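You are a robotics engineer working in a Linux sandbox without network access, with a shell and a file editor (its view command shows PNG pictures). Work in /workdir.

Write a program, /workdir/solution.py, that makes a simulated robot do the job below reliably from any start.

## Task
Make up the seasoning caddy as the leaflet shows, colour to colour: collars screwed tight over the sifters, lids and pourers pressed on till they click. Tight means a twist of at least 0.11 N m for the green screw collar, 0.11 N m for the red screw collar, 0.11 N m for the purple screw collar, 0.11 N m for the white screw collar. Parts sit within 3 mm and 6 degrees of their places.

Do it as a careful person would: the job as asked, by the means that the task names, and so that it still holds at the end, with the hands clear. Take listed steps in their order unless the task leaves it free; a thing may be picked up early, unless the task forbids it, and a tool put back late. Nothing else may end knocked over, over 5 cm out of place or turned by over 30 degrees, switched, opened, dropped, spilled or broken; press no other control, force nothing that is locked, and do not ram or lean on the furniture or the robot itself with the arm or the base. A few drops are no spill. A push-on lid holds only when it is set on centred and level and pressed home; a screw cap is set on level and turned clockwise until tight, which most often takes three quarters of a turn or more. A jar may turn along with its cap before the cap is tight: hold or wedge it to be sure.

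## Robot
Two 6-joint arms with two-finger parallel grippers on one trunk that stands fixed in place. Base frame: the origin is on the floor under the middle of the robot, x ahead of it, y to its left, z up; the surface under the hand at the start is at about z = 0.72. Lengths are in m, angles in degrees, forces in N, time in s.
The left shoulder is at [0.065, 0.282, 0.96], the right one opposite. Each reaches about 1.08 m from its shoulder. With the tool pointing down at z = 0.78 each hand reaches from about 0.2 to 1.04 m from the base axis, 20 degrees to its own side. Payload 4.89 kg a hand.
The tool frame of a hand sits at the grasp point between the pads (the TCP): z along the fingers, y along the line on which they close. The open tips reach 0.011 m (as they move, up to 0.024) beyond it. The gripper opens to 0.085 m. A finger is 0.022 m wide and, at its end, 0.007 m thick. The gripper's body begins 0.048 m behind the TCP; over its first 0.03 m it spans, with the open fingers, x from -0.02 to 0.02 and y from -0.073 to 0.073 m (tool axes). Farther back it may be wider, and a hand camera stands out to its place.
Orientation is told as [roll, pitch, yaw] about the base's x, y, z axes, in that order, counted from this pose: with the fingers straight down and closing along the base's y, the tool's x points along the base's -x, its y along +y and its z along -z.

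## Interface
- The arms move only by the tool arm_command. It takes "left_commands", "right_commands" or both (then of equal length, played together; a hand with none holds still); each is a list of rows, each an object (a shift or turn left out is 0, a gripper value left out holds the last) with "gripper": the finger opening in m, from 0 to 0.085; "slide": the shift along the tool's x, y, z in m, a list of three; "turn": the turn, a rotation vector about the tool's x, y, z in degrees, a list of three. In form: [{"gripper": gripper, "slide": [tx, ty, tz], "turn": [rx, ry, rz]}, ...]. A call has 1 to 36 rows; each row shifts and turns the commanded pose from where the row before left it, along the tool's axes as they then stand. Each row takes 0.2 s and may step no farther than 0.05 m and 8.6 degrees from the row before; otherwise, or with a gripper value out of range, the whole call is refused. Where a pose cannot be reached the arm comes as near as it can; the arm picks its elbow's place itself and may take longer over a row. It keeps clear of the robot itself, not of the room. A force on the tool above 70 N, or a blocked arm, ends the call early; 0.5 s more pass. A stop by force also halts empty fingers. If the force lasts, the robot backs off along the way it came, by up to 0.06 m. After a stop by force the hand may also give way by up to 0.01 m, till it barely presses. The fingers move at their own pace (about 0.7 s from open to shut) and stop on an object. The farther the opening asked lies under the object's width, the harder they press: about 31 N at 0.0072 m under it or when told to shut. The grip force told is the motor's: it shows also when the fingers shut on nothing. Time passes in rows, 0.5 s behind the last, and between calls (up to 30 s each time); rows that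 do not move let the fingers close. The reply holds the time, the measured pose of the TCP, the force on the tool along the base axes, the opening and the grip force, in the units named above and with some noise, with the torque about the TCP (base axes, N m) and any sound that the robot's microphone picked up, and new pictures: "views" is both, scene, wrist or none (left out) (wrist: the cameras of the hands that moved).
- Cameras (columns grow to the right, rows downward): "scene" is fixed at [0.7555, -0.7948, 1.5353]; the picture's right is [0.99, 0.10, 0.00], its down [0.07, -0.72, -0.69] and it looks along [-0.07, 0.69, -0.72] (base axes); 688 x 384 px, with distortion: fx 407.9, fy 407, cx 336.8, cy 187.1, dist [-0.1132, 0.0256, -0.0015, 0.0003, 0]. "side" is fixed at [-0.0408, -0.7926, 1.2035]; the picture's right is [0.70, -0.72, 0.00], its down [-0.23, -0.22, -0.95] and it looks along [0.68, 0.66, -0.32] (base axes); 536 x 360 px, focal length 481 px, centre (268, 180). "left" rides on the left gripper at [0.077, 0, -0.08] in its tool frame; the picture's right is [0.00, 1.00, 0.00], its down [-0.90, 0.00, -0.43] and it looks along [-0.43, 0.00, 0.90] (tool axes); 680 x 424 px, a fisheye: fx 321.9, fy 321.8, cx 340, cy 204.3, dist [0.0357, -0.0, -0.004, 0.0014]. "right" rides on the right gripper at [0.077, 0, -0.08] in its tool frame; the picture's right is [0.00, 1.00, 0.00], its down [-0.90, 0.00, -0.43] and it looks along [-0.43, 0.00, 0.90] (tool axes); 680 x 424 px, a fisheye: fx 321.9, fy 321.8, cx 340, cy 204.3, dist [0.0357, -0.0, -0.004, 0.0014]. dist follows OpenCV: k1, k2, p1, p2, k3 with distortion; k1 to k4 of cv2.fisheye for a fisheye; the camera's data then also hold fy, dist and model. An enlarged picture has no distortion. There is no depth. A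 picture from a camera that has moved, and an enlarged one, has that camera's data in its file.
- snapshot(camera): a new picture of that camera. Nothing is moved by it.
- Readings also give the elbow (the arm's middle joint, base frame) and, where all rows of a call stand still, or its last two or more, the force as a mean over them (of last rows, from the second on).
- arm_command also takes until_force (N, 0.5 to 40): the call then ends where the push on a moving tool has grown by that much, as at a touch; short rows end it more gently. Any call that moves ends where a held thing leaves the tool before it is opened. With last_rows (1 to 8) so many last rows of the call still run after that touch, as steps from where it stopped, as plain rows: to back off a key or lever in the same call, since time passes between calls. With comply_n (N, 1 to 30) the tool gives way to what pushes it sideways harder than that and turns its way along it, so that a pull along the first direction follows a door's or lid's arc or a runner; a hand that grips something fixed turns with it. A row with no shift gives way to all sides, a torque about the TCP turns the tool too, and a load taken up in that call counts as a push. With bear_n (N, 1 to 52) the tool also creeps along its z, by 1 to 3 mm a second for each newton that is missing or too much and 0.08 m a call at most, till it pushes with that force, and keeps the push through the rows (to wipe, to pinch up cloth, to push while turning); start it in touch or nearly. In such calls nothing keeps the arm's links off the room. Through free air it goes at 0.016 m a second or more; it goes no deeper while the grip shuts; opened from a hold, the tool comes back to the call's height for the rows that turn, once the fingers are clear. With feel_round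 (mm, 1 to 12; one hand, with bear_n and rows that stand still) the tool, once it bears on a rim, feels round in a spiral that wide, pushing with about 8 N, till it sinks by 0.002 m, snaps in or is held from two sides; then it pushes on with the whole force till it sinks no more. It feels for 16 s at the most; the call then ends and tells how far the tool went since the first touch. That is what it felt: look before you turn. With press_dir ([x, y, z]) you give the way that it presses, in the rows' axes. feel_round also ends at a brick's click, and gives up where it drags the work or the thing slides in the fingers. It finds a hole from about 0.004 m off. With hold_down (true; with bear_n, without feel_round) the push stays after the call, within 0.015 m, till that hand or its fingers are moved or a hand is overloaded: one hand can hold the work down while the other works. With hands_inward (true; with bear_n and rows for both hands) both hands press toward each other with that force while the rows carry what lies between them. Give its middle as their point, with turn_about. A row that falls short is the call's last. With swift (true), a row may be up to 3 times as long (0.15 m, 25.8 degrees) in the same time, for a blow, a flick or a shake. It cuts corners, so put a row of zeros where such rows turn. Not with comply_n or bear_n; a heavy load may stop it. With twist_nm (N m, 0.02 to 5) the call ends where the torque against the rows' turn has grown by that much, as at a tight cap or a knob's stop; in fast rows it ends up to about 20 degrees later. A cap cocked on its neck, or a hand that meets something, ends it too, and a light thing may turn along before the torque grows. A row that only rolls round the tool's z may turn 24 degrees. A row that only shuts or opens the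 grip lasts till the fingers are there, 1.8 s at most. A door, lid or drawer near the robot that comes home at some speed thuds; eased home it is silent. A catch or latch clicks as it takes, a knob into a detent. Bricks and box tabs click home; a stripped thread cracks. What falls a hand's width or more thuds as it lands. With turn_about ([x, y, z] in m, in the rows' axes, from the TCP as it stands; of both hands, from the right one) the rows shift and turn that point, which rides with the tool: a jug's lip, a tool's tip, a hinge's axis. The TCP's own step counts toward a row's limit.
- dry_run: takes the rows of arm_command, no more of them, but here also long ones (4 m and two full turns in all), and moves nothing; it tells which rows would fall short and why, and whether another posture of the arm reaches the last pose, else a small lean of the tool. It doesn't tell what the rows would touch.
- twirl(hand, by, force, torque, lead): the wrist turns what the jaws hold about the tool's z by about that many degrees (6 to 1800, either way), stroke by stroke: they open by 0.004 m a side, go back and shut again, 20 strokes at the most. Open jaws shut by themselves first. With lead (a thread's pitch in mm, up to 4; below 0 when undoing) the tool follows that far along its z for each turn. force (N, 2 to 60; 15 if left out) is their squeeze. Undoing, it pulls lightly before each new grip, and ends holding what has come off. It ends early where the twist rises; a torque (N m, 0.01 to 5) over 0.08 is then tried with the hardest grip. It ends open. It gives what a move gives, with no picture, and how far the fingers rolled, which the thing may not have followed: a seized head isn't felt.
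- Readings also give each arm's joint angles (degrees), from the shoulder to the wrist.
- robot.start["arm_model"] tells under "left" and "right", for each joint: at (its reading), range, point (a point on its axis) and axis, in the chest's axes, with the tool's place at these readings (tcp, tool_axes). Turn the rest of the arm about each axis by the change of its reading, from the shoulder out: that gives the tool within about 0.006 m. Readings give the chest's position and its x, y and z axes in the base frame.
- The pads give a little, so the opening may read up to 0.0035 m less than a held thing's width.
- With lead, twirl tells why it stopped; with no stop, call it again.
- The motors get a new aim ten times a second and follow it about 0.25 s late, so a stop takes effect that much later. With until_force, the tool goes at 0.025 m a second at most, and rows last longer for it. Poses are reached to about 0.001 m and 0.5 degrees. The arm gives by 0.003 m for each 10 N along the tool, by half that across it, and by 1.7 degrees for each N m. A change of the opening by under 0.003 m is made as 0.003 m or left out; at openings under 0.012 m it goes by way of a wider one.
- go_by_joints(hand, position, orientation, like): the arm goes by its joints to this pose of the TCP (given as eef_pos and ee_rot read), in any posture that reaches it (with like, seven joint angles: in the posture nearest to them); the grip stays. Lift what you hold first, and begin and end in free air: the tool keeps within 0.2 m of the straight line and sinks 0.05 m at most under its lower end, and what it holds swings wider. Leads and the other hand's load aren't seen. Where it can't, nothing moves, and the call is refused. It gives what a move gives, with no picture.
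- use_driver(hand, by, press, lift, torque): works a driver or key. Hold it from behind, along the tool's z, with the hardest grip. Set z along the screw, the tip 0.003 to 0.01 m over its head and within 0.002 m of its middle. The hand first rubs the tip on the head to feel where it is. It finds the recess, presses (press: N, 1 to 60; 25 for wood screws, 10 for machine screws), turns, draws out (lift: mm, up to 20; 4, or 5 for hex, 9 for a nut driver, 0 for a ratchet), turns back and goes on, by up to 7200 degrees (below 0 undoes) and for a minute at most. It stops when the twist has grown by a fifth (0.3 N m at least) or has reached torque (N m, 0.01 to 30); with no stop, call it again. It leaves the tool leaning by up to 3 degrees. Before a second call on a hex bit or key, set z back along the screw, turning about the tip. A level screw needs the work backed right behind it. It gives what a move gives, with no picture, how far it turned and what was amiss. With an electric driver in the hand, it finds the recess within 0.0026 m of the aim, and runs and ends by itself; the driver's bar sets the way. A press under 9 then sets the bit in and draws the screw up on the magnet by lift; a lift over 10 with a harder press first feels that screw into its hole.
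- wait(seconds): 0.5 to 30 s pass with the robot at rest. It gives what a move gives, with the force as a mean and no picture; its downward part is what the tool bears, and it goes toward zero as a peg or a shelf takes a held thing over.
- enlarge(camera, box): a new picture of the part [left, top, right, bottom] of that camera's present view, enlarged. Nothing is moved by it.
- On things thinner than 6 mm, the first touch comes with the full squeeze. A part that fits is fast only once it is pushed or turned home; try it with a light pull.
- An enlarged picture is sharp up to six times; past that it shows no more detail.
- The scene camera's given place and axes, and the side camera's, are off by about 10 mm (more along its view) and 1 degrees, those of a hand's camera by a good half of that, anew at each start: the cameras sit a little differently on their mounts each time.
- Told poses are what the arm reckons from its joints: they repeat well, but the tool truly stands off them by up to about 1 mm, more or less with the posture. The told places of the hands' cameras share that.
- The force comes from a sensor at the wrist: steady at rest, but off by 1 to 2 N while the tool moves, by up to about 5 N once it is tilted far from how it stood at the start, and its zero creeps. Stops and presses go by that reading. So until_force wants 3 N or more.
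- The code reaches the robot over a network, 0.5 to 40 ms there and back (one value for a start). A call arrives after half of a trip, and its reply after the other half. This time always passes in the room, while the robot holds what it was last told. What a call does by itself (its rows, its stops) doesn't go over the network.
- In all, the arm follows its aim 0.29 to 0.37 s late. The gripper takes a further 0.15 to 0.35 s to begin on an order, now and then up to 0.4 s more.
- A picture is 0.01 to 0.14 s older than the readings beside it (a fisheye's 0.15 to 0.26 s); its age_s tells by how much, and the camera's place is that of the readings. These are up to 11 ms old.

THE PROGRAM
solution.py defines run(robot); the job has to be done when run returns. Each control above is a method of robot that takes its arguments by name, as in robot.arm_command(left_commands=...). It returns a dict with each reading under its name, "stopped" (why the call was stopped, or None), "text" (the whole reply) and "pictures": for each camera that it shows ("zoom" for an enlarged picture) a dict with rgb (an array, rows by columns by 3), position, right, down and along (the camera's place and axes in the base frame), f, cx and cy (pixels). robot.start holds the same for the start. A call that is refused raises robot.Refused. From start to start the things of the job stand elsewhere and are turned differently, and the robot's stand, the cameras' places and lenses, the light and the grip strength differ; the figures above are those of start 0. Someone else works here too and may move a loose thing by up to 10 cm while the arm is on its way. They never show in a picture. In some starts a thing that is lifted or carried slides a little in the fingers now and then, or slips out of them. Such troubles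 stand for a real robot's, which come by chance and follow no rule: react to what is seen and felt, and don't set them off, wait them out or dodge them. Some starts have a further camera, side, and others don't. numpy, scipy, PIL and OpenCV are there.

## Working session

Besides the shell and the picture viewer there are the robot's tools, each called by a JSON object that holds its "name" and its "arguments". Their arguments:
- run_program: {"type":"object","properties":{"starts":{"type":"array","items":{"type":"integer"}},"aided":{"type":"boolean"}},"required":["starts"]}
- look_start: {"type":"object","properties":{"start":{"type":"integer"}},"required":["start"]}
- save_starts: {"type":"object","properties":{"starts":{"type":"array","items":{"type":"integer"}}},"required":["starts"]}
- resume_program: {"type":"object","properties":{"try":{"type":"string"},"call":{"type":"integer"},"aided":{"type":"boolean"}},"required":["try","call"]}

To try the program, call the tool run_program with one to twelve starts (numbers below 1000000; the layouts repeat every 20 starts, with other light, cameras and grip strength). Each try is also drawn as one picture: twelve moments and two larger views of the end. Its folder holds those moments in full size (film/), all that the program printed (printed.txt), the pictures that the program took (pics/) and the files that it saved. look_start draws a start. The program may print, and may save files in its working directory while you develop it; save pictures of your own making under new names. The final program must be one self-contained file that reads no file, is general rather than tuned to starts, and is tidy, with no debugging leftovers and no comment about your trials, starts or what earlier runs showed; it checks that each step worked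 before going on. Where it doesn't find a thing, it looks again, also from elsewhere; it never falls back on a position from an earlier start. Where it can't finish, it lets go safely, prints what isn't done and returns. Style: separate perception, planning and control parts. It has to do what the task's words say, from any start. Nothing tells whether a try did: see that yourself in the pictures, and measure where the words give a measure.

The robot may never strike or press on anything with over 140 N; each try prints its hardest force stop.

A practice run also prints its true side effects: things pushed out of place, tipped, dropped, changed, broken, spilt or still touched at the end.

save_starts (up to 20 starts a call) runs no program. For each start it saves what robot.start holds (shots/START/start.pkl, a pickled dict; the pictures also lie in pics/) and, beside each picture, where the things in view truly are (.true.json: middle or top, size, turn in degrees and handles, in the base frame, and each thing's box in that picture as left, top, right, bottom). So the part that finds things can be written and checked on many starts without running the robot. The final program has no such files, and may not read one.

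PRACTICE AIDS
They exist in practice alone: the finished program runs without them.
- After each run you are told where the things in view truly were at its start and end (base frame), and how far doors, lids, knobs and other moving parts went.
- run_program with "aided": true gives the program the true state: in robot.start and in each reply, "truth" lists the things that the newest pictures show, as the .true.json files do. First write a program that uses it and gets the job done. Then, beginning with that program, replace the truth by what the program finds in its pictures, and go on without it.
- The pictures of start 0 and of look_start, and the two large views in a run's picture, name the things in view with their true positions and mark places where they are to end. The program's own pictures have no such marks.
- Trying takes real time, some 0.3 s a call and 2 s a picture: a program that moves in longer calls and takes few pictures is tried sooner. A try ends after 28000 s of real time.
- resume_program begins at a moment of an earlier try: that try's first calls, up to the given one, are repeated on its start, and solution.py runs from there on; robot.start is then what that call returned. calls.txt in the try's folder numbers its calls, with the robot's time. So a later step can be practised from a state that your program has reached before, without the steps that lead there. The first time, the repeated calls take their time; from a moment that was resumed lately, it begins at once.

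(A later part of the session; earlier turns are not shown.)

{"name": "run_program", "arguments": {"starts": [1,2,3,4,5,6,7,8], "aided": true}}

```text
start 1: the program ran to its end; ended at 1304 s after 783 calls; force stops 0; side effects: none; picture: runs/029_start1/film.png
truly, at the start (base frame, m): oak caddy middle [0.665, -0.1, 0.739], turned -90.0 degrees; oregano jar middle [0.509, -0.171, 0.763], turned -132.0 degrees; steel sifter middle [0.729, 0.093, 0.725], turned -150.0 degrees; chilli jar middle [0.631, -0.427, 0.763], turned 154.0 degrees; steel sifter middle [0.791, 0.102, 0.725], turned -91.0 degrees; garlic jar middle [0.742, -0.393, 0.763], turned 24.0 degrees; steel sifter middle [0.4, 0.161, 0.725], turned 86.0 degrees; parmesan jar middle [0.487, -0.046, 0.763], turned 34.0 degrees; steel sifter middle [0.803, 0.039, 0.725], turned 78.0 degrees; oil cruet middle [0.438, -0.296, 0.783], turned -63.0 degrees; vinegar cruet middle [0.818, -0.302, 0.783], turned -52.0 degrees; green screw collar middle [0.737, 0.219, 0.731], turned 100.0 degrees; green shaker lid middle [0.639, 0.196, 0.725], turned -162.0 degrees; red screw collar middle [0.544, 0.112, 0.731], turned -89.0 degrees; red shaker lid middle [0.474, 0.042, 0.725], turned -47.0 degrees; purple screw collar middle [0.826, -0.158, 0.731], turned 92.0 degrees
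truly, at the end (base frame, m): oak caddy middle [0.665, -0.1, 0.739], turned -90.0 degrees; oregano jar middle [0.624, -0.018, 0.773], turned 180.0 degrees; steel sifter middle [0.305, -0.155, 0.725], turned 141.0 degrees; chilli jar middle [0.631, -0.427, 0.763], turned 154.0 degrees; steel sifter middle [0.848, 0.184, 0.736], turned 148.0 degrees; garlic jar middle [0.742, -0.393, 0.763], turned 24.0 degrees; steel sifter middle [0.4, 0.161, 0.725], turned 86.0 degrees; parmesan jar middle [0.706, -0.181, 0.773], turned 0.0 degrees; steel sifter middle [0.803, 0.039, 0.725], turned 78.0 degrees; oil cruet middle [0.438, -0.296, 0.783], turned -63.0 degrees; vinegar cruet middle [0.818, -0.302, 0.783], turned -52.0 degrees; green screw collar middle [0.473, 0.042, 0.731], turned -88.0 degrees; green shaker lid middle [0.639, 0.196, 0.725], turned -162.0 degrees; red screw collar middle [0.544, 0.112, 0.731], turned -89.0 degrees; red shaker lid middle [0.53, -0.085, 0.725], turned -169.0 degrees; purple screw collar middle [0.826, -0.158, 0.731], turned 92.0 degrees
s
  the red lid is not where it was
  the red lid is not where it was
  the red lid is not where it was
  the red lid is not where it was
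wall red lid odd FAILED
part green collar odd OK
top sifter odd OK
put_down the right arm was stopped: stopped in row 13 (right hand): the held thing left the tool; the commanded pose is now the measured one
Traceback (most recent call last):
  File "solution.py", line 2519, in run
    try: put_down(cell, cell.worker)
         ~~~~~~~~^^^^^^^^^^^^^^^^^^^
  File "solution.py", line 2423, in g
    r = f(cell, *a, **k)
  File "solution.py", line 2016, in put_down
    rest, early = touch_down(cell, arm, pitch)
                  ~~~~~~~~~~^^^^^^^^^^^^^^^^^^
  File "solution.py", line 2000, in touch_down
    cell.travel(arm, tool.shifted(UP * 0.04))
    ~~~~~~~~~~~^^^^^^^^^^^^^^^^^^^^^^^^^^^^^^
  File "solution.py", line 1715, in travel
    self.follow(arm, target)
    ~~~~~~~~~~~^^^^^^^^^^^^^
  File "solution.py", line 1711, in follow
    arm.move(pose, pace=0.7 if arm.held else 1.0)
    ~~~~~~~~^^^^^^^^^^^^^^^^^^^^^^^^^^^^^^^^^^^^^
  File "solution.py", line 1591, in move
    raise Setback(f"the {self.hand} arm was stopped: {stopped}")
<run_path>.Setback: the right arm was stopped: stopped in row 13 (right hand): the held thing left the tool; the commanded pose is now the measured one

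During handling of the above exception, another exception occurred:

Traceback (most recent call last):
  File "solution.py", line 2520, in run
    except Setback as t: print('put_down', t); recover(cell, t, kind, colour); empty_hand(cell, cell.worker)
                                               ~~~~~~~^^^^^^^^^^^^^^^^^^^^^^^
  File "solution.py", line 2446, in recover
    return _recover(cell, setback, *a)
  File "solution.py", line 2423, in g
    r = f(cell, *a, **k)
  File "solution.py", line 2265, in recover
    if part.kind == kind and level_gap(part.middle, scene.place_of(kind, colour).p) < 0.005:
                                                    ~~~~~~~~~~~~~~^^^^^^^^^^^^^^
  File "solution.py", line 1158, in place_of
    return self.seated_thing(BASE_OF[kind], colour).pose.shifted(UP * SEAT_HEIGHTS[kind])
           ~~~~~~~~~~~~~~~~~^^^^^^^^^^^^^^^^^^^^^^^
  File "solution.py", line 1149, in seated_thing
    return Thing(kind, colour if kind != "sifter" else "grey", self.caddy @ self.seated[kind, colour])
                                                                            ~~~~~~~~~~~^^^^^^^^^^^^^^
KeyError: ('jar', 'red')

start 2: the program ran to its end; ended at 824 s after 518 calls; force stops 0; side effects: none; picture: runs/029_start2/film.png
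truly, at the start (base frame, m): oak caddy middle [0.615, -0.2, 0.739], turned -90.0 degrees; oregano jar middle [0.452, -0.121, 0.763], turned 14.0 degrees; steel sifter middle [0.76, -0.218, 0.725], turned 86.0 degrees; chilli jar middle [0.443, -0.213, 0.763], turned -85.0 degrees; steel sifter middle [0.761, -0.088, 0.725], turned 91.0 degrees; garlic jar middle [0.627, -0.436, 0.763], turned 13.0 degrees; steel sifter middle [0.362, 0.083, 0.725], turned -121.0 degrees; parmesan jar middle [0.456, -0.457, 0.763], turned -126.0 degrees; steel sifter middle [0.621, -0.023, 0.725], turned 99.0 degrees; oil cruet middle [0.722, -0.517, 0.783], turned 164.0 degrees; vinegar cruet middle [0.75, -0.399, 0.783], turned -72.0 degrees; green screw collar middle [0.85, 0.087, 0.731], turned -2.0 degrees; green shaker lid middle [0.763, 0.066, 0.725], turned 138.0 degrees; red screw collar middle [0.449, 0.034, 0.731], turned -100.0 degrees; red shaker lid middle [0.687, 0.14, 0.725], turned 125.0 degrees; purple screw collar middle [0.715, -0.019, 0.731], turned 56.0 degrees
truly, at the end (base frame, m): oak caddy middle [0.615, -0.2, 0.739], turned -90.0 degrees; oregano jar middle [0.575, -0.117, 0.773], turned -90.0 degrees; steel sifter middle [0.387, -0.061, 0.725], turned -129.0 degrees; chilli jar middle [0.443, -0.213, 0.763], turned -85.0 degrees; steel sifter middle [0.761, -0.088, 0.725], turned 91.0 degrees; garlic jar middle [0.627, -0.436, 0.763], turned 13.0 degrees; steel sifter middle [0.362, 0.083, 0.725], turned -121.0 degrees; parmesan jar middle [0.656, -0.282, 0.773], turned -90.0 degrees; steel sifter middle [0.621, -0.023, 0.725], turned 99.0 degrees; oil cruet middle [0.722, -0.517, 0.783], turned 164.0 degrees; vinegar cruet middle [0.75, -0.399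, 0.783], turned -72.0 degrees; green screw collar middle [0.85, 0.087, 0.731], turned -2.0 degrees; green shaker lid middle [0.763, 0.066, 0.725], turned 138.0 degrees; red screw collar middle [0.449, 0.032, 0.731], turned -99.0 degrees; red shaker lid middle [0.451, -0.122, 0.725], turned 104.0 degrees; purple screw collar middle [0.715, -0.019, 0.731], turned 56.0 degrees
part sifter odd OK
part purple lid odd OK
  no collar for the red place is to be seen
  the sifter is not where it was
part sifter odd OK
top red lid odd OK

start 3: the program ran to its end; ended at 880 s after 540 calls; force stops 0; side effects: none; picture: runs/029_start3/film.png
truly, at the start (base frame, m): oak caddy middle [0.615, -0.1, 0.739], turned -90.0 degrees; oregano jar middle [0.391, -0.239, 0.763], turned -134.0 degrees; steel sifter middle [0.454, -0.115, 0.725], turned -76.0 degrees; chilli jar middle [0.658, -0.285, 0.763], turned 29.0 degrees; steel sifter middle [0.333, 0.099, 0.725], turned 69.0 degrees; garlic jar middle [0.519, -0.28, 0.763], turned -143.0 degrees; steel sifter middle [0.722, 0.18, 0.725], turned 97.0 degrees; parmesan jar middle [0.551, -0.431, 0.763], turned 78.0 degrees; steel sifter middle [0.81, 0.179, 0.725], turned 96.0 degrees; oil cruet middle [0.688, -0.431, 0.783], turned 134.0 degrees; vinegar cruet middle [0.738, -0.32, 0.783], turned -71.0 degrees; green screw collar middle [0.402, 0.211, 0.731], turned 35.0 degrees; green shaker lid middle [0.584, 0.16, 0.725], turned -155.0 degrees; red screw collar middle [0.502, 0.261, 0.731], turned 90.0 degrees; red shaker lid middle [0.744, 0.102, 0.725], turned 29.0 degrees; purple screw collar middle [0.775, 0.026, 0.731], turned 162.0 degrees
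truly, at the end (base frame, m): oak caddy middle [0.615, -0.1, 0.739], turned -90.0 degrees; oregano jar middle [0.574, -0.018, 0.773], turned -180.0 degrees; steel sifter middle [0.454, -0.115, 0.725], turned -76.0 degrees; chilli jar middle [0.658, -0.285, 0.763], turned 29.0 degrees; steel sifter middle [0.355, -0.077, 0.736], turned -11.0 degrees; garlic jar middle [0.519, -0.28, 0.763], turned -143.0 degrees; steel sifter middle [0.722, 0.18, 0.725], turned 97.0 degrees; parmesan jar middle [0.656, -0.182, 0.773], turned 90.0 degrees; steel sifter middle [0.81, 0.179, 0.725], turned 96.0 degrees; oil cruet middle [0.688, -0.431, 0.783], turned 134.0 degrees; vinegar cruet middle [0.738, -0.32, 0.783], turned -71.0 degrees; green screw collar middle [0.401, 0.213, 0.731], turned 35.0 degrees; green shaker lid middle [0.584, 0.16, 0.725], turned -155.0 degrees; red screw collar middle [0.502, 0.261, 0.731], turned 90.0 degrees; red shaker lid middle [0.354, -0.075, 0.725], turned 74.0 degrees; purple screw collar middle [0.399, 0.194, 0.743], turned 66.0 degrees
part sifter odd OK
  no collar for the purple place is to be seen
part purple collar odd FAILED
wall red lid odd OK
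part sifter odd OK
top white lid odd OK

start 4: the program ran to its end; ended at 1105 s after 664 calls; force stops 0; side effects: none; picture: runs/029_start4/film.png
truly, at the start (base frame, m): oak caddy middle [0.516, -0.091, 0.739], turned -88.0 degrees; oregano jar middle [0.367, -0.385, 0.763], turned 124.0 degrees; steel sifter middle [0.244, 0.109, 0.725], turned 8.0 degrees; chilli jar middle [0.749, -0.368, 0.763], turned 72.0 degrees; steel sifter middle [0.566, 0.1, 0.725], turned 82.0 degrees; garlic jar middle [0.301, -0.279, 0.763], turned 86.0 degrees; steel sifter middle [0.352, 0.046, 0.725], turned 124.0 degrees; parmesan jar middle [0.504, -0.362, 0.763], turned -58.0 degrees; steel sifter middle [0.447, 0.1, 0.725], turned -10.0 degrees; oil cruet middle [0.601, -0.391, 0.783], turned -107.0 degrees; vinegar cruet middle [0.321, -0.158, 0.783], turned -138.0 degrees; green screw collar middle [0.349, 0.165, 0.731], turned -159.0 degrees; green shaker lid middle [0.636, 0.158, 0.725], turned 0.0 degrees; red screw collar middle [0.444, 0.195, 0.731], turned 82.0 degrees; red shaker lid middle [0.605, 0.233, 0.725], turned -44.0 degrees; purple screw collar middle [0.835, 0.186, 0.731], turned 48.0 degrees
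truly, at the end (base frame, m): oak caddy middle [0.516, -0.091, 0.739], turned -88.0 degrees; oregano jar middle [0.472, -0.01, 0.773], turned 92.0 degrees; steel sifter middle [0.244, 0.109, 0.725], turned 8.0 degrees; chilli jar middle [0.749, -0.368, 0.763], turned 72.0 degrees; steel sifter middle [0.566, 0.1, 0.725], turned 82.0 degrees; garlic jar middle [0.301, -0.279, 0.763], turned 86.0 degrees; steel sifter middle [0.309, 0.15, 0.725], turned -29.0 degrees; parmesan jar middle [0.56, -0.172, 0.773], turned -88.0 degrees; steel sifter middle [0.503, -0.361, 0.725], turned -114.0 degrees; oil cruet middle [0.601, -0.391, 0.783], turned -107.0 degrees; vinegar cruet middle [0.321, -0.158, 0.783], turned -138.0 degrees; green screw collar middle [0.519, -0.135, 0.769], turned 139.0 degrees; green shaker lid middle [0.292, -0.03, 0.734], turned -28.0 degrees; red screw collar middle [0.444, 0.196, 0.731], turned 82.0 degrees; red shaker lid middle [0.605, 0.233, 0.725], turned -44.0 degrees; purple screw collar middle [0.835, 0.186, 0.731], turned 48.0 degrees
  the sifter is not where it was
  the sifter is not where it was
  the sifter is not where it was
  the sifter is not where it was
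  the sifter is not where it was
  the sifter is not where it was
part sifter plain FAILED
part purple lid odd OK
wall sifter plain OK
  no lid for the green place is to be seen
part green lid odd FAILED
  the green collar is not where it was
  the green collar is not where it was
  the green collar is not where it was
  the green collar is not where it was
  the green collar is not where it was
  the green collar is not where it was
top green collar odd FAILED

start 5: the program ran to its end; ended at 1205 s after 716 calls; force stops 0; side effects: none; picture: runs/029_start5/film.png
truly, at the start (base frame, m): oak caddy middle [0.679, -0.126, 0.739], turned -85.0 degrees; oregano jar middle [0.483, -0.177, 0.763], turned 13.0 degrees; steel sifter middle [0.746, 0.102, 0.725], turned 55.0 degrees; chilli jar middle [0.513, -0.331, 0.763], turned -80.0 degrees; steel sifter middle [0.612, 0.254, 0.725], turned -139.0 degrees; garlic jar middle [0.825, -0.166, 0.763], turned -102.0 degrees; steel sifter middle [0.929, 0.207, 0.725], turned -110.0 degrees; parmesan jar middle [0.527, -0.09, 0.763], turned 60.0 degrees; steel sifter middle [0.86, 0.216, 0.725], turned 108.0 degrees; oil cruet middle [0.632, -0.347, 0.783], turned 51.0 degrees; vinegar cruet middle [0.81, -0.351, 0.783], turned -156.0 degrees; green screw collar middle [0.779, 0.236, 0.731], turned -51.0 degrees; green shaker lid middle [0.676, 0.293, 0.725], turned 90.0 degrees; red screw collar middle [0.515, 0.133, 0.731], turned -69.0 degrees; red shaker lid middle [0.678, 0.082, 0.725], turned -76.0 degrees; purple screw collar middle [0.822, 0.028, 0.731], turned 2.0 degrees
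truly, at the end (base frame, m): oak caddy middle [0.679, -0.126, 0.739], turned -85.0 degrees; oregano jar middle [0.63, -0.048, 0.773], turned 5.0 degrees; steel sifter middle [0.526, -0.09, 0.725], turned 95.0 degrees; chilli jar middle [0.513, -0.331, 0.763], turned -80.0 degrees; steel sifter middle [0.612, 0.254, 0.725], turned -139.0 degrees; garlic jar middle [0.825, -0.166, 0.763], turned -102.0 degrees; steel sifter middle [0.929, 0.207, 0.725], turned -110.0 degrees; parmesan jar middle [0.727, -0.204, 0.773], turned 5.0 degrees; steel sifter middle [0.86, 0.216, 0.725], turned 108.0 degrees; oil cruet middle [0.632, -0.347, 0.783], turned 51.0 degrees; vinegar cruet middle [0.81, -0.351, 0.783], turned -156.0 degrees; green screw collar middle [0.685, -0.162, 0.769], turned -113.0 degrees; green shaker lid middle [0.678, 0.295, 0.725], turned 91.0 degrees; red screw collar middle [0.516, 0.133, 0.731], turned -69.0 degrees; red shaker lid middle [0.678, 0.081, 0.725], turned -63.0 degrees; purple screw collar middle [0.822, 0.028, 0.731], turned 2.0 degrees
part sifter odd OK
part purple lid odd OK
wall red lid odd OK
part sifter odd OK
  the green collar is not where it was
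  the green collar is not where it was
  the green collar is not where it was
  the green collar is not where it was
  the green collar is not where it was
  the green collar is not where it was
top green collar odd FAILED

start 6: the program ran to its end; ended at 1147 s after 734 calls; force stops 0; side effects: none; picture: runs/029_start6/film.png
truly, at the start (base frame, m): oak caddy middle [0.612, -0.044, 0.739], turned -89.0 degrees; oregano jar middle [0.43, -0.236, 0.763], turned -88.0 degrees; steel sifter middle [0.682, 0.212, 0.725], turned -87.0 degrees; chilli jar middle [0.756, -0.172, 0.763], turned 98.0 degrees; steel sifter middle [0.934, 0.295, 0.725], turned -36.0 degrees; garlic jar middle [0.635, -0.269, 0.763], turned -25.0 degrees; steel sifter middle [0.616, 0.219, 0.725], turned 100.0 degrees; parmesan jar middle [0.441, -0.106, 0.763], turned -5.0 degrees; steel sifter middle [0.712, 0.273, 0.725], turned -70.0 degrees; oil cruet middle [0.506, -0.364, 0.783], turned -57.0 degrees; vinegar cruet middle [0.763, -0.365, 0.783], turned 173.0 degrees; green screw collar middle [0.383, 0.16, 0.731], turned 72.0 degrees; green shaker lid middle [0.494, 0.167, 0.725], turned 84.0 degrees; red screw collar middle [0.615, 0.138, 0.731], turned 103.0 degrees; red shaker lid middle [0.53, 0.264, 0.725], turned 145.0 degrees; purple screw collar middle [0.758, -0.051, 0.731], turned 33.0 degrees
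truly, at the end (base frame, m): oak caddy middle [0.612, -0.044, 0.739], turned -89.0 degrees; oregano jar middle [0.569, 0.038, 0.773], turned -89.0 degrees; steel sifter middle [0.429, -0.235, 0.725], turned 77.0 degrees; chilli jar middle [0.756, -0.172, 0.763], turned 98.0 degrees; steel sifter middle [0.934, 0.295, 0.725], turned -36.0 degrees; garlic jar middle [0.635, -0.269, 0.763], turned -25.0 degrees; steel sifter middle [0.4, 0.044, 0.729], turned -56.0 degrees; parmesan jar middle [0.653, -0.126, 0.773], turned 1.0 degrees; steel sifter middle [0.712, 0.273, 0.725], turned -70.0 degrees; oil cruet middle [0.506, -0.364, 0.783], turned -57.0 degrees; vinegar cruet middle [0.763, -0.365, 0.783], turned 173.0 degrees; green screw collar middle [0.619, 0.001, 0.769], turned 13.0 degrees; green shaker lid middle [0.441, -0.106, 0.725], turned 114.0 degrees; red screw collar middle [0.615, 0.138, 0.731], turned 103.0 degrees; red shaker lid middle [0.53, 0.264, 0.725], turned 145.0 degrees; purple screw collar middle [0.758, -0.051, 0.731], turned 33.0 degrees
  the white lid is not where it was
  the white lid is not where it was
  the white lid is not where it was
  the white lid is not where it was
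  the white lid is not where it was
  the white lid is not where it was
part white lid plain FAILED
  the sifter is not where it was
  the sifter is not where it was
  the sifter is not where it was
  the sifter is not where it was
  the sifter is not where it was
  the sifter is not where it was
part sifter plain FAILED
wall sifter plain OK
part green lid odd OK
  the green collar is not where it was
  the green collar is not where it was
  the green collar is not where it was
  the green collar is not where it was
  the green collar is not where it was
  the green collar is not where it was
top green collar odd FAILED

start 7: the program ran to its end; ended at 1133 s after 646 calls; force stops 0; side effects: none; picture: runs/029_start7/film.png
truly, at the start (base frame, m): oak caddy middle [0.442, -0.205, 0.739], turned -21.0 degrees; oregano jar middle [0.657, -0.33, 0.763], turned 86.0 degrees; steel sifter middle [0.794, 0.093, 0.725], turned -178.0 degrees; chilli jar middle [0.454, -0.54, 0.763], turned 13.0 degrees; steel sifter middle [0.849, 0.117, 0.725], turned -178.0 degrees; garlic jar middle [0.395, -0.418, 0.763], turned 146.0 degrees; steel sifter middle [0.564, 0.047, 0.725], turned 52.0 degrees; parmesan jar middle [0.523, -0.45, 0.763], turned -102.0 degrees; steel sifter middle [0.656, 0.083, 0.725], turned -99.0 degrees; oil cruet middle [0.754, -0.505, 0.783], turned -22.0 degrees; vinegar cruet middle [0.711, -0.41, 0.783], turned -102.0 degrees; green screw collar middle [0.681, -0.085, 0.731], turned 161.0 degrees; green shaker lid middle [0.462, -0.009, 0.725], turned -18.0 degrees; red screw collar middle [0.506, 0.118, 0.731], turned -79.0 degrees; red shaker lid middle [0.397, 0.067, 0.725], turned 15.0 degrees; purple screw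 collar middle [0.378, -0.031, 0.731], turned 96.0 degrees
truly, at the end (base frame, m): oak caddy middle [0.436, -0.276, 0.739], turned -13.0 degrees; oregano jar middle [0.346, -0.298, 0.773], turned 77.0 degrees; steel sifter middle [0.794, 0.093, 0.725], turned -178.0 degrees; chilli jar middle [0.454, -0.54, 0.763], turned 13.0 degrees; steel sifter middle [0.849, 0.117, 0.725], turned -178.0 degrees; garlic jar middle [0.395, -0.418, 0.763], turned 146.0 degrees; steel sifter middle [0.627, -0.492, 0.725], turned -143.0 degrees; parmesan jar middle [0.524, -0.255, 0.773], turned -103.0 degrees; steel sifter middle [0.597, -0.025, 0.725], turned -74.0 degrees; oil cruet middle [0.754, -0.505, 0.783], turned -22.0 degrees; vinegar cruet middle [0.711, -0.41, 0.783], turned -102.0 degrees; green screw collar middle [0.681, -0.085, 0.731], turned 161.0 degrees; green shaker lid middle [0.462, -0.009, 0.725], turned -18.0 degrees; red screw collar middle [0.506, 0.118, 0.731], turned -79.0 degrees; red shaker lid middle [0.417, -0.162, 0.741], turned 43.0 degrees; purple screw collar middle [0.378, -0.031, 0.731], turned 96.0 degrees
  no collar for the white place is to be seen
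part white collar odd FAILED
part sifter odd OK
  the red lid is not where it was
  the red lid is not where it was
  the red lid is not where it was
  the red lid is not where it was
  the red lid is not where it was
  the red lid is not where it was
wall red lid odd FAILED
part sifter odd OK
  the red lid is not where it was
  the red lid is not where it was
  the red lid is not where it was
  the red lid is not where it was
  the red lid is not where it was
  the red lid is not where it was

start 8: the program ran to its end; ended at 617 s after 394 calls; force stops 0; side effects: none; picture: runs/029_start8/film.png
truly, at the start (base frame, m): oak caddy middle [0.565, -0.05, 0.739], turned -90.0 degrees; oregano jar middle [0.397, -0.042, 0.763], turned -158.0 degrees; steel sifter middle [0.277, 0.071, 0.725], turned 159.0 degrees; chilli jar middle [0.718, -0.329, 0.763], turned -144.0 degrees; steel sifter middle [0.795, 0.232, 0.725], turned -105.0 degrees; garlic jar middle [0.384, -0.136, 0.763], turned -31.0 degrees; steel sifter middle [0.692, 0.283, 0.725], turned -148.0 degrees; parmesan jar middle [0.483, -0.301, 0.763], turned -98.0 degrees; steel sifter middle [0.576, 0.211, 0.725], turned 5.0 degrees; oil cruet middle [0.656, -0.247, 0.783], turned 34.0 degrees; vinegar cruet middle [0.561, -0.329, 0.783], turned 41.0 degrees; green screw collar middle [0.343, 0.296, 0.731], turned 54.0 degrees; green shaker lid middle [0.717, 0.067, 0.725], turned -53.0 degrees; red screw collar middle [0.594, 0.283, 0.731], turned -164.0 degrees; red shaker lid middle [0.404, 0.066, 0.725], turned 26.0 degrees; purple screw collar middle [0.727, 0.136, 0.731], turned 90.0 degrees
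truly, at the end (base frame, m): oak caddy middle [0.565, -0.05, 0.739], turned -90.0 degrees; oregano jar middle [0.524, 0.032, 0.773], turned 90.0 degrees; steel sifter middle [0.307, -0.029, 0.725], turned -138.0 degrees; chilli jar middle [0.718, -0.329, 0.763], turned -144.0 degrees; steel sifter middle [0.795, 0.232, 0.725], turned -105.0 degrees; garlic jar middle [0.384, -0.136, 0.763], turned -31.0 degrees; steel sifter middle [0.692, 0.283, 0.725], turned -148.0 degrees; parmesan jar middle [0.606, -0.132, 0.773], turned -90.0 degrees; steel sifter middle [0.576, 0.211, 0.725], turned 5.0 degrees; oil cruet middle [0.656, -0.247, 0.783], turned 34.0 degrees; vinegar cruet middle [0.561, -0.329, 0.783], turned 41.0 degrees; green screw collar middle [0.343, 0.296, 0.731], turned 54.0 degrees; green shaker lid middle [0.356, 0.116, 0.725], turned -161.0 degrees; red screw collar middle [0.594, 0.283, 0.731], turned -164.0 degrees; red shaker lid middle [0.403, 0.066, 0.725], turned 26.0 degrees; purple screw collar middle [0.358, 0.29, 0.744], turned 70.0 degrees
part sifter odd OK
  no collar for the purple place is to be seen
part purple collar odd FAILED
  no lid for the red place is to be seen
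part green lid plain OK
top sifter odd OK
```

```bash
cd /workdir; for s in 4 6; do echo "=== $s"; sed -n '/TRIAL/,$p' runs/029_start$s/trace.txt | grep -v "^  loose\|look_round\|look_in_odd\|recover" | cut -c1-190 | head -75; done
```

```text
=== 4
TRIAL part sifter [313.5, 147.7, 742.1]
  TRUE steel sifter [315.0, 150.0, 729.0] -39.0 16
  TRUE green screw collar [351.0, 166.0, 731.0] -160.0 0
# 277.3 take right sifter ([314.2, 149.7, 749.4], 30, 'lean', 0)
 pic 48 table sifter [319.2, 152.5, 720.0] d [5.1, 2.7] 0.0 q 0.68
# 298.4 take right sifter ([314.4, 149.8, 749.4], 30, 'lean', 0)
 pic 52 table sifter [319.4, 152.3, 720.0] d [5.0, 2.5] 0.0 q 0.66
# 317.6 take right sifter ([314.2, 149.8, 749.4], 30, 'lean', 0)
 pic 56 table sifter [319.1, 152.5, 720.0] d [4.8, 2.7] 0.0 q 0.67
# 338.3 take right sifter ([314.5, 149.7, 749.4], 30, 'lean', 0)
 pic 60 table sifter [319.0, 152.4, 720.0] d [4.5, 2.7] 0.0 q 0.69
# 358.3 take right sifter ([314.6, 149.7, 749.4], 30, 'lean', 0)
 pic 64 table sifter [319.1, 152.8, 720.0] d [4.5, 3.1] 0.0 q 0.68
# 379.4 take right sifter ([314.4, 149.8, 749.4], 30, 'lean', 0)
 pic 68 table sifter [314.4, 149.7, 720.0] d [-0.1, -0.0] 0.0 q 0.61
 pic 69 table sifter [314.3, 149.5, 720.0] d [-0.0, -0.3] 0.0 q 0.58
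# 390.4 take right purple lid ([365.4, -43.8, 745.1], 30, 'lean', 0)
 pic 70 table purple lid [365.8, -44.3, 720.0] d [0.4, -0.5] 0.0 q 0.81
 pic 71 table purple lid [366.2, -43.9, 720.0] d [0.4, 0.4] 0.0 q 0.93
 pic 72 hand purple lid [0.3, -0.2, 25.0] d [0.1, -0.2, 0.0] [0.0, 0.0, 0.0] q 0.84 w 0.0428
TRIAL part purple lid [455.0, 180.4, 741.8]
  TRUE red screw collar [444.0, 195.0, 731.0] 82.0 0
  odd 76 ['purple lid t39 h-53 [456.1, 181.5, 739.1] 1.31', 'green lid t1 h-160 [636.1, 157.2, 726.2] 1.36', 'red lid t0 h0 [605.1, 233.1, 725.5] 1.53']
# 459.1 take right purple lid ([463.5, 171.6, 754.2], 127, 'lean', -39)
 pic 79 table purple lid [455.3, 182.2, 736.9] d [1.3, -2.1] 2.7 q 0.84
 pic 80 table purple lid [453.5, 184.5, 735.3] d [-1.9, 2.3] 2.5 q 0.86
 pic 81 hand purple lid [-0.9, -0.2, 24.9] d [-1.0, -0.2, 0.3] [0.4, 0.6, 0.0] q 0.97 w 0.0424
# 493.9 put_down right
 pic 82 hand purple lid [-0.9, -0.2, 24.9] d [0.0, -0.0, 0.0] [0.0, 0.0, 0.0] q 0.95 w 0.0424
    513.8 arm_command {'until_force': 4} [275.7, -28.9, 745.4] F [0.2, 0.1, 1.2] T [0.04, -0.01, -0.02] w 0.0424 ['stopped in row 11 (right hand): UF']
# 516.8 take right sifter ([447.2, 100.1, 749.4], 60, 'lean', 0)
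 pic 83 table sifter [447.7, 100.4, 720.0] d [0.5, 0.3] 0.0 q 0.99
 pic 84 table sifter [448.1, 100.8, 720.0] d [0.5, 0.4] 0.0 q 0.97
 pic 85 hand sifter [-0.6, -0.3, 29.2] d [-0.2, -0.3, 0.0] [0.0, 0.0, 0.0] q 0.97 w 0.0376
TRIAL wall sifter [525.7, 54.0, 746.4]
  TRUE steel sifter [522.0, 66.0, 725.0] -14.0 0
# 568.2 take right sifter ([521.5, 65.9, 749.4], 90, 'lean', 0)
 pic 89 table sifter [522.1, 66.0, 720.0] d [0.6, 0.2] 0.0 q 0.75
 pic 90 table sifter [522.1, 66.5, 720.0] d [-0.1, 0.5] 0.0 q 0.63
 pic 91 hand sifter [-0.2, -0.4, 29.6] d [0.0, -0.4, 0.0] [0.0, 0.0, 0.0] q 0.81 w 0.0372
# 584.9 put_down right
 pic 92 hand sifter [-0.3, -0.3, 29.6] d [-0.1, 0.2, 0.0] [0.0, 0.0, 0.0] q 0.86 w 0.0372
    604.1 arm_command {'until_force': 4} [503.6, -361.7, 749.7] F [0.2, -0.5, 0.8] T [0.11, 0.0, -0.03] w 0.0372 ['stopped in row 11 (right hand): UF']
# 607.0 take right green lid ([636.0, 157.6, 745.1], 45, 'lean', 0)
 pic 93 table green lid [636.6, 157.9, 720.0] d [0.6, 0.3] 0.0 q 0.91
 pic 94 table green lid [637.1, 157.9, 720.0] d [0.4, 0.1] 0.0 q 0.9
 pic 95 hand green lid [0.1, -0.2, 25.2] d [0.1, -0.2, 0.0] [0.0, 0.0, 0.0] q 0.83 w 0.0428
TRIAL part green lid [285.7, -32.4, 745.4]
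  TRUE green shaker lid [292.0, -30.0, 734.0] -28.0 25
  odd 99 ['red lid t90 h179 [433.5, -150.4, 779.5] 0.73', 'white lid t56 h-41 [301.1, -140.0, 742.0] 0.71', 'green lid t25 h-6 [291.5, -30.1, 734.4] 1.44']
  odd 102 ['green lid t24 h-10 [291.6, -29.8, 733.0] 1.43', 'red lid t90 h179 [433.5, -150.4, 779.5] 0.73', 'white lid t56 h-41 [301.1, -140.0, 742.0] 0.71']
# 698.7 take right green collar ([350.5, 166.1, 744.7], 30, 'lean', 0)
 pic 105 table green collar [351.4, 166.2, 720.0] d [1.0, 0.1] 0.0 q 0.89
 pic 106 table green collar [351.6, 166.4, 720.0] d [0.1, 0.2] 0.0 q 0.86
 pic 107 hand green collar [-0.2, -0.2, 24.3] d [0.1, -0.2, 0.0] [0.0, 0.0, 0.0] q 0.82 w 0.0464
TRIAL top green collar [519.2, -136.2, 772.4]
  TRUE oak caddy [516.0, -91.0, 739.0] -88.0 0
  TRUE parmesan jar [560.0, -172.0, 773.0] -88.0 0
  TRUE green screw collar [519.0, -135.0, 769.0] 139.0 0
  odd 111 ['green collar t0 h0 [518.4, -135.9, 769.0] 1.49']
# 772.9 take right green collar ([518.4, -135.9, 782.7], -15, 'lean', 0)
 pic 114 table green collar [519.1, -136.0, 758.0] d [0.7, -0.1] 0.0 q 0.91
  odd 118 ['red collar t90 h1 [448.9, -177.5, 781.5] 0.82', 'green collar t0 h0 [518.6, -135.5, 769.0] 1.51']
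# 831.3 take right green collar ([518.6, -135.5, 782.7], -15, 'lean', 0)
 pic 121 table green collar [519.1, -136.0, 758.0] d [0.5, -0.5] 0.0 q 0.91
  odd 125 ['green collar t0 h0 [518.6, -135.7, 769.0] 1.53', 'red collar t90 h1 [448.9, -177.5, 781.5] 0.82']
# 889.5 take right green collar ([518.6, -135.7, 782.7], -15, 'lean', 0)
 pic 128 table green collar [518.8, -135.9, 758.0] d [0.2, -0.3] 0.0 q 0.91
  odd 132 ['green collar t0 h0 [518.4, -135.7, 769.0] 1.51', 'red collar t90 h1 [448.9, -177.5, 781.5] 0.82']
# 949.1 take right green collar ([518.4, -135.7, 782.7], -15, 'lean', 0)
 pic 135 table green collar [519.0, -136.0, 758.0] d [0.5, -0.4] 0.0 q 0.9
  odd 139 ['red collar t90 h1 [449.1, -177.7, 781.5] 0.81', 'green collar t0 h0 [518.6, -135.9, 769.0] 1.52']
# 1013.2 take right green collar ([518.6, -135.9, 782.7], -15, 'lean', 0)
 pic 142 table green collar [518.9, -136.0, 758.0] d [0.3, -0.1] 0.0 q 0.91
  odd 146 ['green collar t0 h0 [518.3, -135.8, 769.0] 1.48', 'red collar t90 h1 [449.1, -177.7, 781.5] 0.81']
=== 6
TRIAL part white lid [742.8, -26.4, 741.0]
  TRUE purple screw collar [758.0, -51.0, 731.0] 33.0 0
# 267.4 take right white lid ([745.7, -25.5, 745.1], -30, 'lean', 0)
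 pic 48 table white lid [744.0, -26.2, 720.0] d [-1.6, -0.7] 0.0 q 0.4
# 290.4 take right white lid ([745.9, -25.7, 745.1], -30, 'lean', 0)
 pic 52 table white lid [744.6, -26.2, 720.0] d [-1.3, -0.5] 0.0 q 0.39
# 313.3 take right white lid ([745.6, -25.4, 745.1], -30, 'lean', 0)
 pic 56 table white lid [743.9, -26.1, 720.0] d [-1.7, -0.7] 0.0 q 0.41
# 336.6 take right white lid ([745.5, -25.3, 745.1], -30, 'lean', 0)
 pic 60 table white lid [744.3, -26.3, 720.0] d [-1.2, -1.0] 0.0 q 0.4
# 360.8 take right white lid ([745.7, -25.7, 745.1], -30, 'lean', 0)
 pic 64 table white lid [744.2, -26.0, 720.0] d [-1.4, -0.3] 0.0 q 0.39
# 385.0 take right white lid ([745.5, -25.3, 745.1], -30, 'lean', 0)
 pic 68 table white lid [744.3, -26.0, 720.0] d [-1.2, -0.7] 0.0 q 0.37
# 395.9 take right sifter ([615.4, 219.2, 749.4], 45, 'lean', 0)
 pic 69 table sifter [616.2, 219.4, 720.0] d [0.8, 0.2] 0.0 q 0.99
 pic 70 table sifter [616.4, 219.7, 720.0] d [0.2, 0.3] 0.0 q 0.99
 pic 71 hand sifter [-0.1, 0.1, 30.0] d [-0.0, 0.1, 0.0] [0.0, 0.0, 0.0] q 0.94 w 0.0369
TRIAL part sifter [396.8, 42.7, 737.9]
  TRUE steel sifter [400.0, 44.0, 729.0] -56.0 16
# 455.8 take right sifter ([399.7, 44.2, 749.4], 30, 'lean', 0)
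 pic 75 table sifter [399.7, 44.4, 720.0] d [0.0, 0.2] 0.0 q 0.64
# 473.9 take right sifter ([399.4, 44.5, 749.4], 30, 'lean', 0)
 pic 79 table sifter [404.4, 46.8, 720.0] d [5.0, 2.3] 0.0 q 0.64
# 494.1 take right sifter ([399.6, 44.2, 749.4], 30, 'lean', 0)
 pic 83 table sifter [399.5, 44.1, 720.0] d [-0.1, -0.1] 0.0 q 0.64
# 514.2 take right sifter ([399.7, 44.4, 749.4], 30, 'lean', 0)
 pic 87 table sifter [399.5, 44.2, 720.0] d [-0.2, -0.2] 0.0 q 0.65
# 534.3 take right sifter ([399.9, 44.4, 749.4], 30, 'lean', 0)
 pic 91 table sifter [399.8, 44.3, 720.0] d [-0.2, -0.1] 0.0 q 0.62
# 553.4 take right sifter ([399.9, 44.7, 749.4], 30, 'lean', 0)
 pic 95 table sifter [399.6, 44.5, 720.0] d [-0.3, -0.2] 0.0 q 0.64
# 560.7 take right sifter ([681.4, 212.4, 749.4], 45, 'lean', 0)
 pic 96 table sifter [682.2, 212.6, 720.0] d [0.8, 0.2] 0.0 q 0.99
 pic 97 table sifter [682.4, 212.7, 720.0] d [0.2, 0.1] 0.0 q 0.99
 pic 98 hand sifter [0.8, 0.1, 30.2] d [-0.3, 0.1, 0.0] [0.0, 0.0, 0.0] q 0.99 w 0.0376
TRIAL wall sifter [509.4, -104.0, 745.5]
  TRUE steel sifter [504.0, -107.0, 725.0] 57.0 0
# 623.2 take right sifter ([504.3, -106.8, 749.4], 0, 'lean', 0)
 pic 102 table sifter [504.9, -106.8, 720.0] d [0.6, 0.1] 0.0 q 0.98
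 pic 103 table sifter [504.7, -107.1, 720.0] d [-0.2, -0.3] 0.0 q 0.98
 pic 104 hand sifter [0.7, 0.1, 29.1] d [-0.2, 0.1, 0.0] [0.0, 0.0, 0.0] q 0.99 w 0.0369
# 638.0 put_down right
 pic 105 hand sifter [0.7, -0.0, 29.1] d [-0.0, -0.1, 0.0] [0.0, 0.0, 0.0] q 0.9 w 0.0369
    650.2 arm_command {'until_force': 4} [430.5, -235.5, 749.0] F [0.4, -0.5, 0.6] T [0.11, 0.06, 0.02] w 0.0369 ['stopped in row 11 (right hand): UF']
# 652.9 take right green lid ([494.8, 167.6, 745.1], 60, 'lean', 0)
 pic 106 table green lid [494.7, 167.7, 720.0] d [-0.2, 0.0] 0.0 q 0.86
 pic 107 table green lid [494.6, 167.4, 720.0] d [-0.1, -0.3] 0.0 q 0.85
 pic 108 hand green lid [-0.2, 0.0, 25.6] d [-0.2, 0.0, 0.0] [0.0, 0.0, 0.0] q 0.87 w 0.0429
TRIAL part green lid [400.7, 166.1, 748.7]
  TRUE green screw collar [383.0, 160.0, 731.0] 72.0 0
  TRUE green shaker lid [399.0, 167.0, 739.0] 100.0 45
  odd 112 ['green lid t45 h22 [399.3, 167.1, 738.6] 1.30', 'red lid t4 h-87 [529.9, 264.2, 725.6] 1.38']
# 707.0 take right green lid ([412.3, 172.4, 752.3], 22, 'lean', 45)
 pic 115 table green lid [395.6, 165.5, 735.0] d [-0.1, -0.2] 0.1 q 0.9
 pic 116 table green lid [395.5, 165.6, 735.3] d [-0.1, 0.1] 0.1 q 0.89
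 pic 117 hand green lid [0.2, 0.0, 25.4] d [-0.1, 0.0, 0.0] [0.2, -1.2, -0.0] q 0.93 w 0.0429
# 739.6 put_down right
 pic 118 hand green lid [0.2, 0.0, 25.4] d [0.0, 0.0, 0.0] [0.0, 0.0, 0.0] q 0.92 w 0.0429
    750.2 arm_command {'until_force': 4} [442.1, -105.0, 745.4] F [-0.7, -0.6, 0.4] T [0.11, -0.07, 0.04] w 0.0429 ['stopped in row 11 (right hand): UF']
# 753.0 take right green collar ([383.3, 160.8, 744.7], 60, 'lean', 0)
 pic 119 table green collar [382.8, 160.3, 720.0] d [-0.5, -0.5] 0.0 q 0.88
 pic 120 table green collar [383.0, 160.1, 720.0] d [0.2, -0.2] 0.0 q 0.88
 pic 121 hand green collar [-0.0, 0.0, 24.7] d [0.0, 0.0, 0.0] [0.0, 0.0, 0.0] q 0.87 w 0.046
TRIAL top green collar [619.7, 1.5, 772.6]
  TRUE oak caddy [612.0, -44.0, 739.0] -89.0 0
  TRUE green screw collar [619.0, 1.0, 769.0] 13.0 0
  odd 125 ['red collar t90 h0 [594.5, -118.5, 781.5] 0.76', 'red collar t90 h179 [542.9, -118.9, 781.5] 0.79', 'green collar t0 h0 [619.7, 1.6, 769.0] 1.41', 'white collar t148 h13 [746.2, -
# 809.5 take right green collar ([619.7, 1.6, 782.7], 0, 'lean', 0)
 pic 128 table green collar [619.9, 1.5, 758.0] d [0.3, -0.1] 0.0 q 0.88
  odd 132 ['red collar t90 h-179 [582.9, -122.2, 781.5] 0.86', 'green collar t0 h0 [619.4, 1.4, 769.0] 1.45', 'purple collar t0 h0 [758.1, -50.7, 731.0] 0.92', 'red collar t0 h0 [614.9, 138.
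# 870.1 take right green collar ([619.4, 1.4, 782.7], 0, 'lean', 0)
 pic 135 table green collar [620.0, 1.1, 758.0] d [0.6, -0.3] 0.0 q 0.88
  odd 139 ['red collar t90 h-179 [585.6, -112.1, 781.5] 0.78', 'red collar t90 h-179 [542.6, -119.5, 781.5] 0.81', 'green collar t0 h0 [619.6, 1.5, 769.0] 1.41', 'white collar t162 h-96 [740
# 930.2 take right green collar ([619.6, 1.5, 782.7], 0, 'lean', 0)
```

```bash
cd /workdir && wc -l src/*.py && ls runs | tail -12
```

```text
    16 src/00_head.py
   266 src/10_things.py
   239 src/20_views.py
   148 src/30_caddy.py
   373 src/40_detect.py
   431 src/50_plan.py
   193 src/60_arm.py
    60 src/65_cell.py
   223 src/70_look.py
   110 src/75_handle.py
   189 src/80_seat.py
    98 src/90_job.py
  2346 total
028_start64
028_start65
028_start66
028_start67
029_start1
029_start2
029_start3
029_start4
029_start5
029_start6
029_start7
029_start8
```

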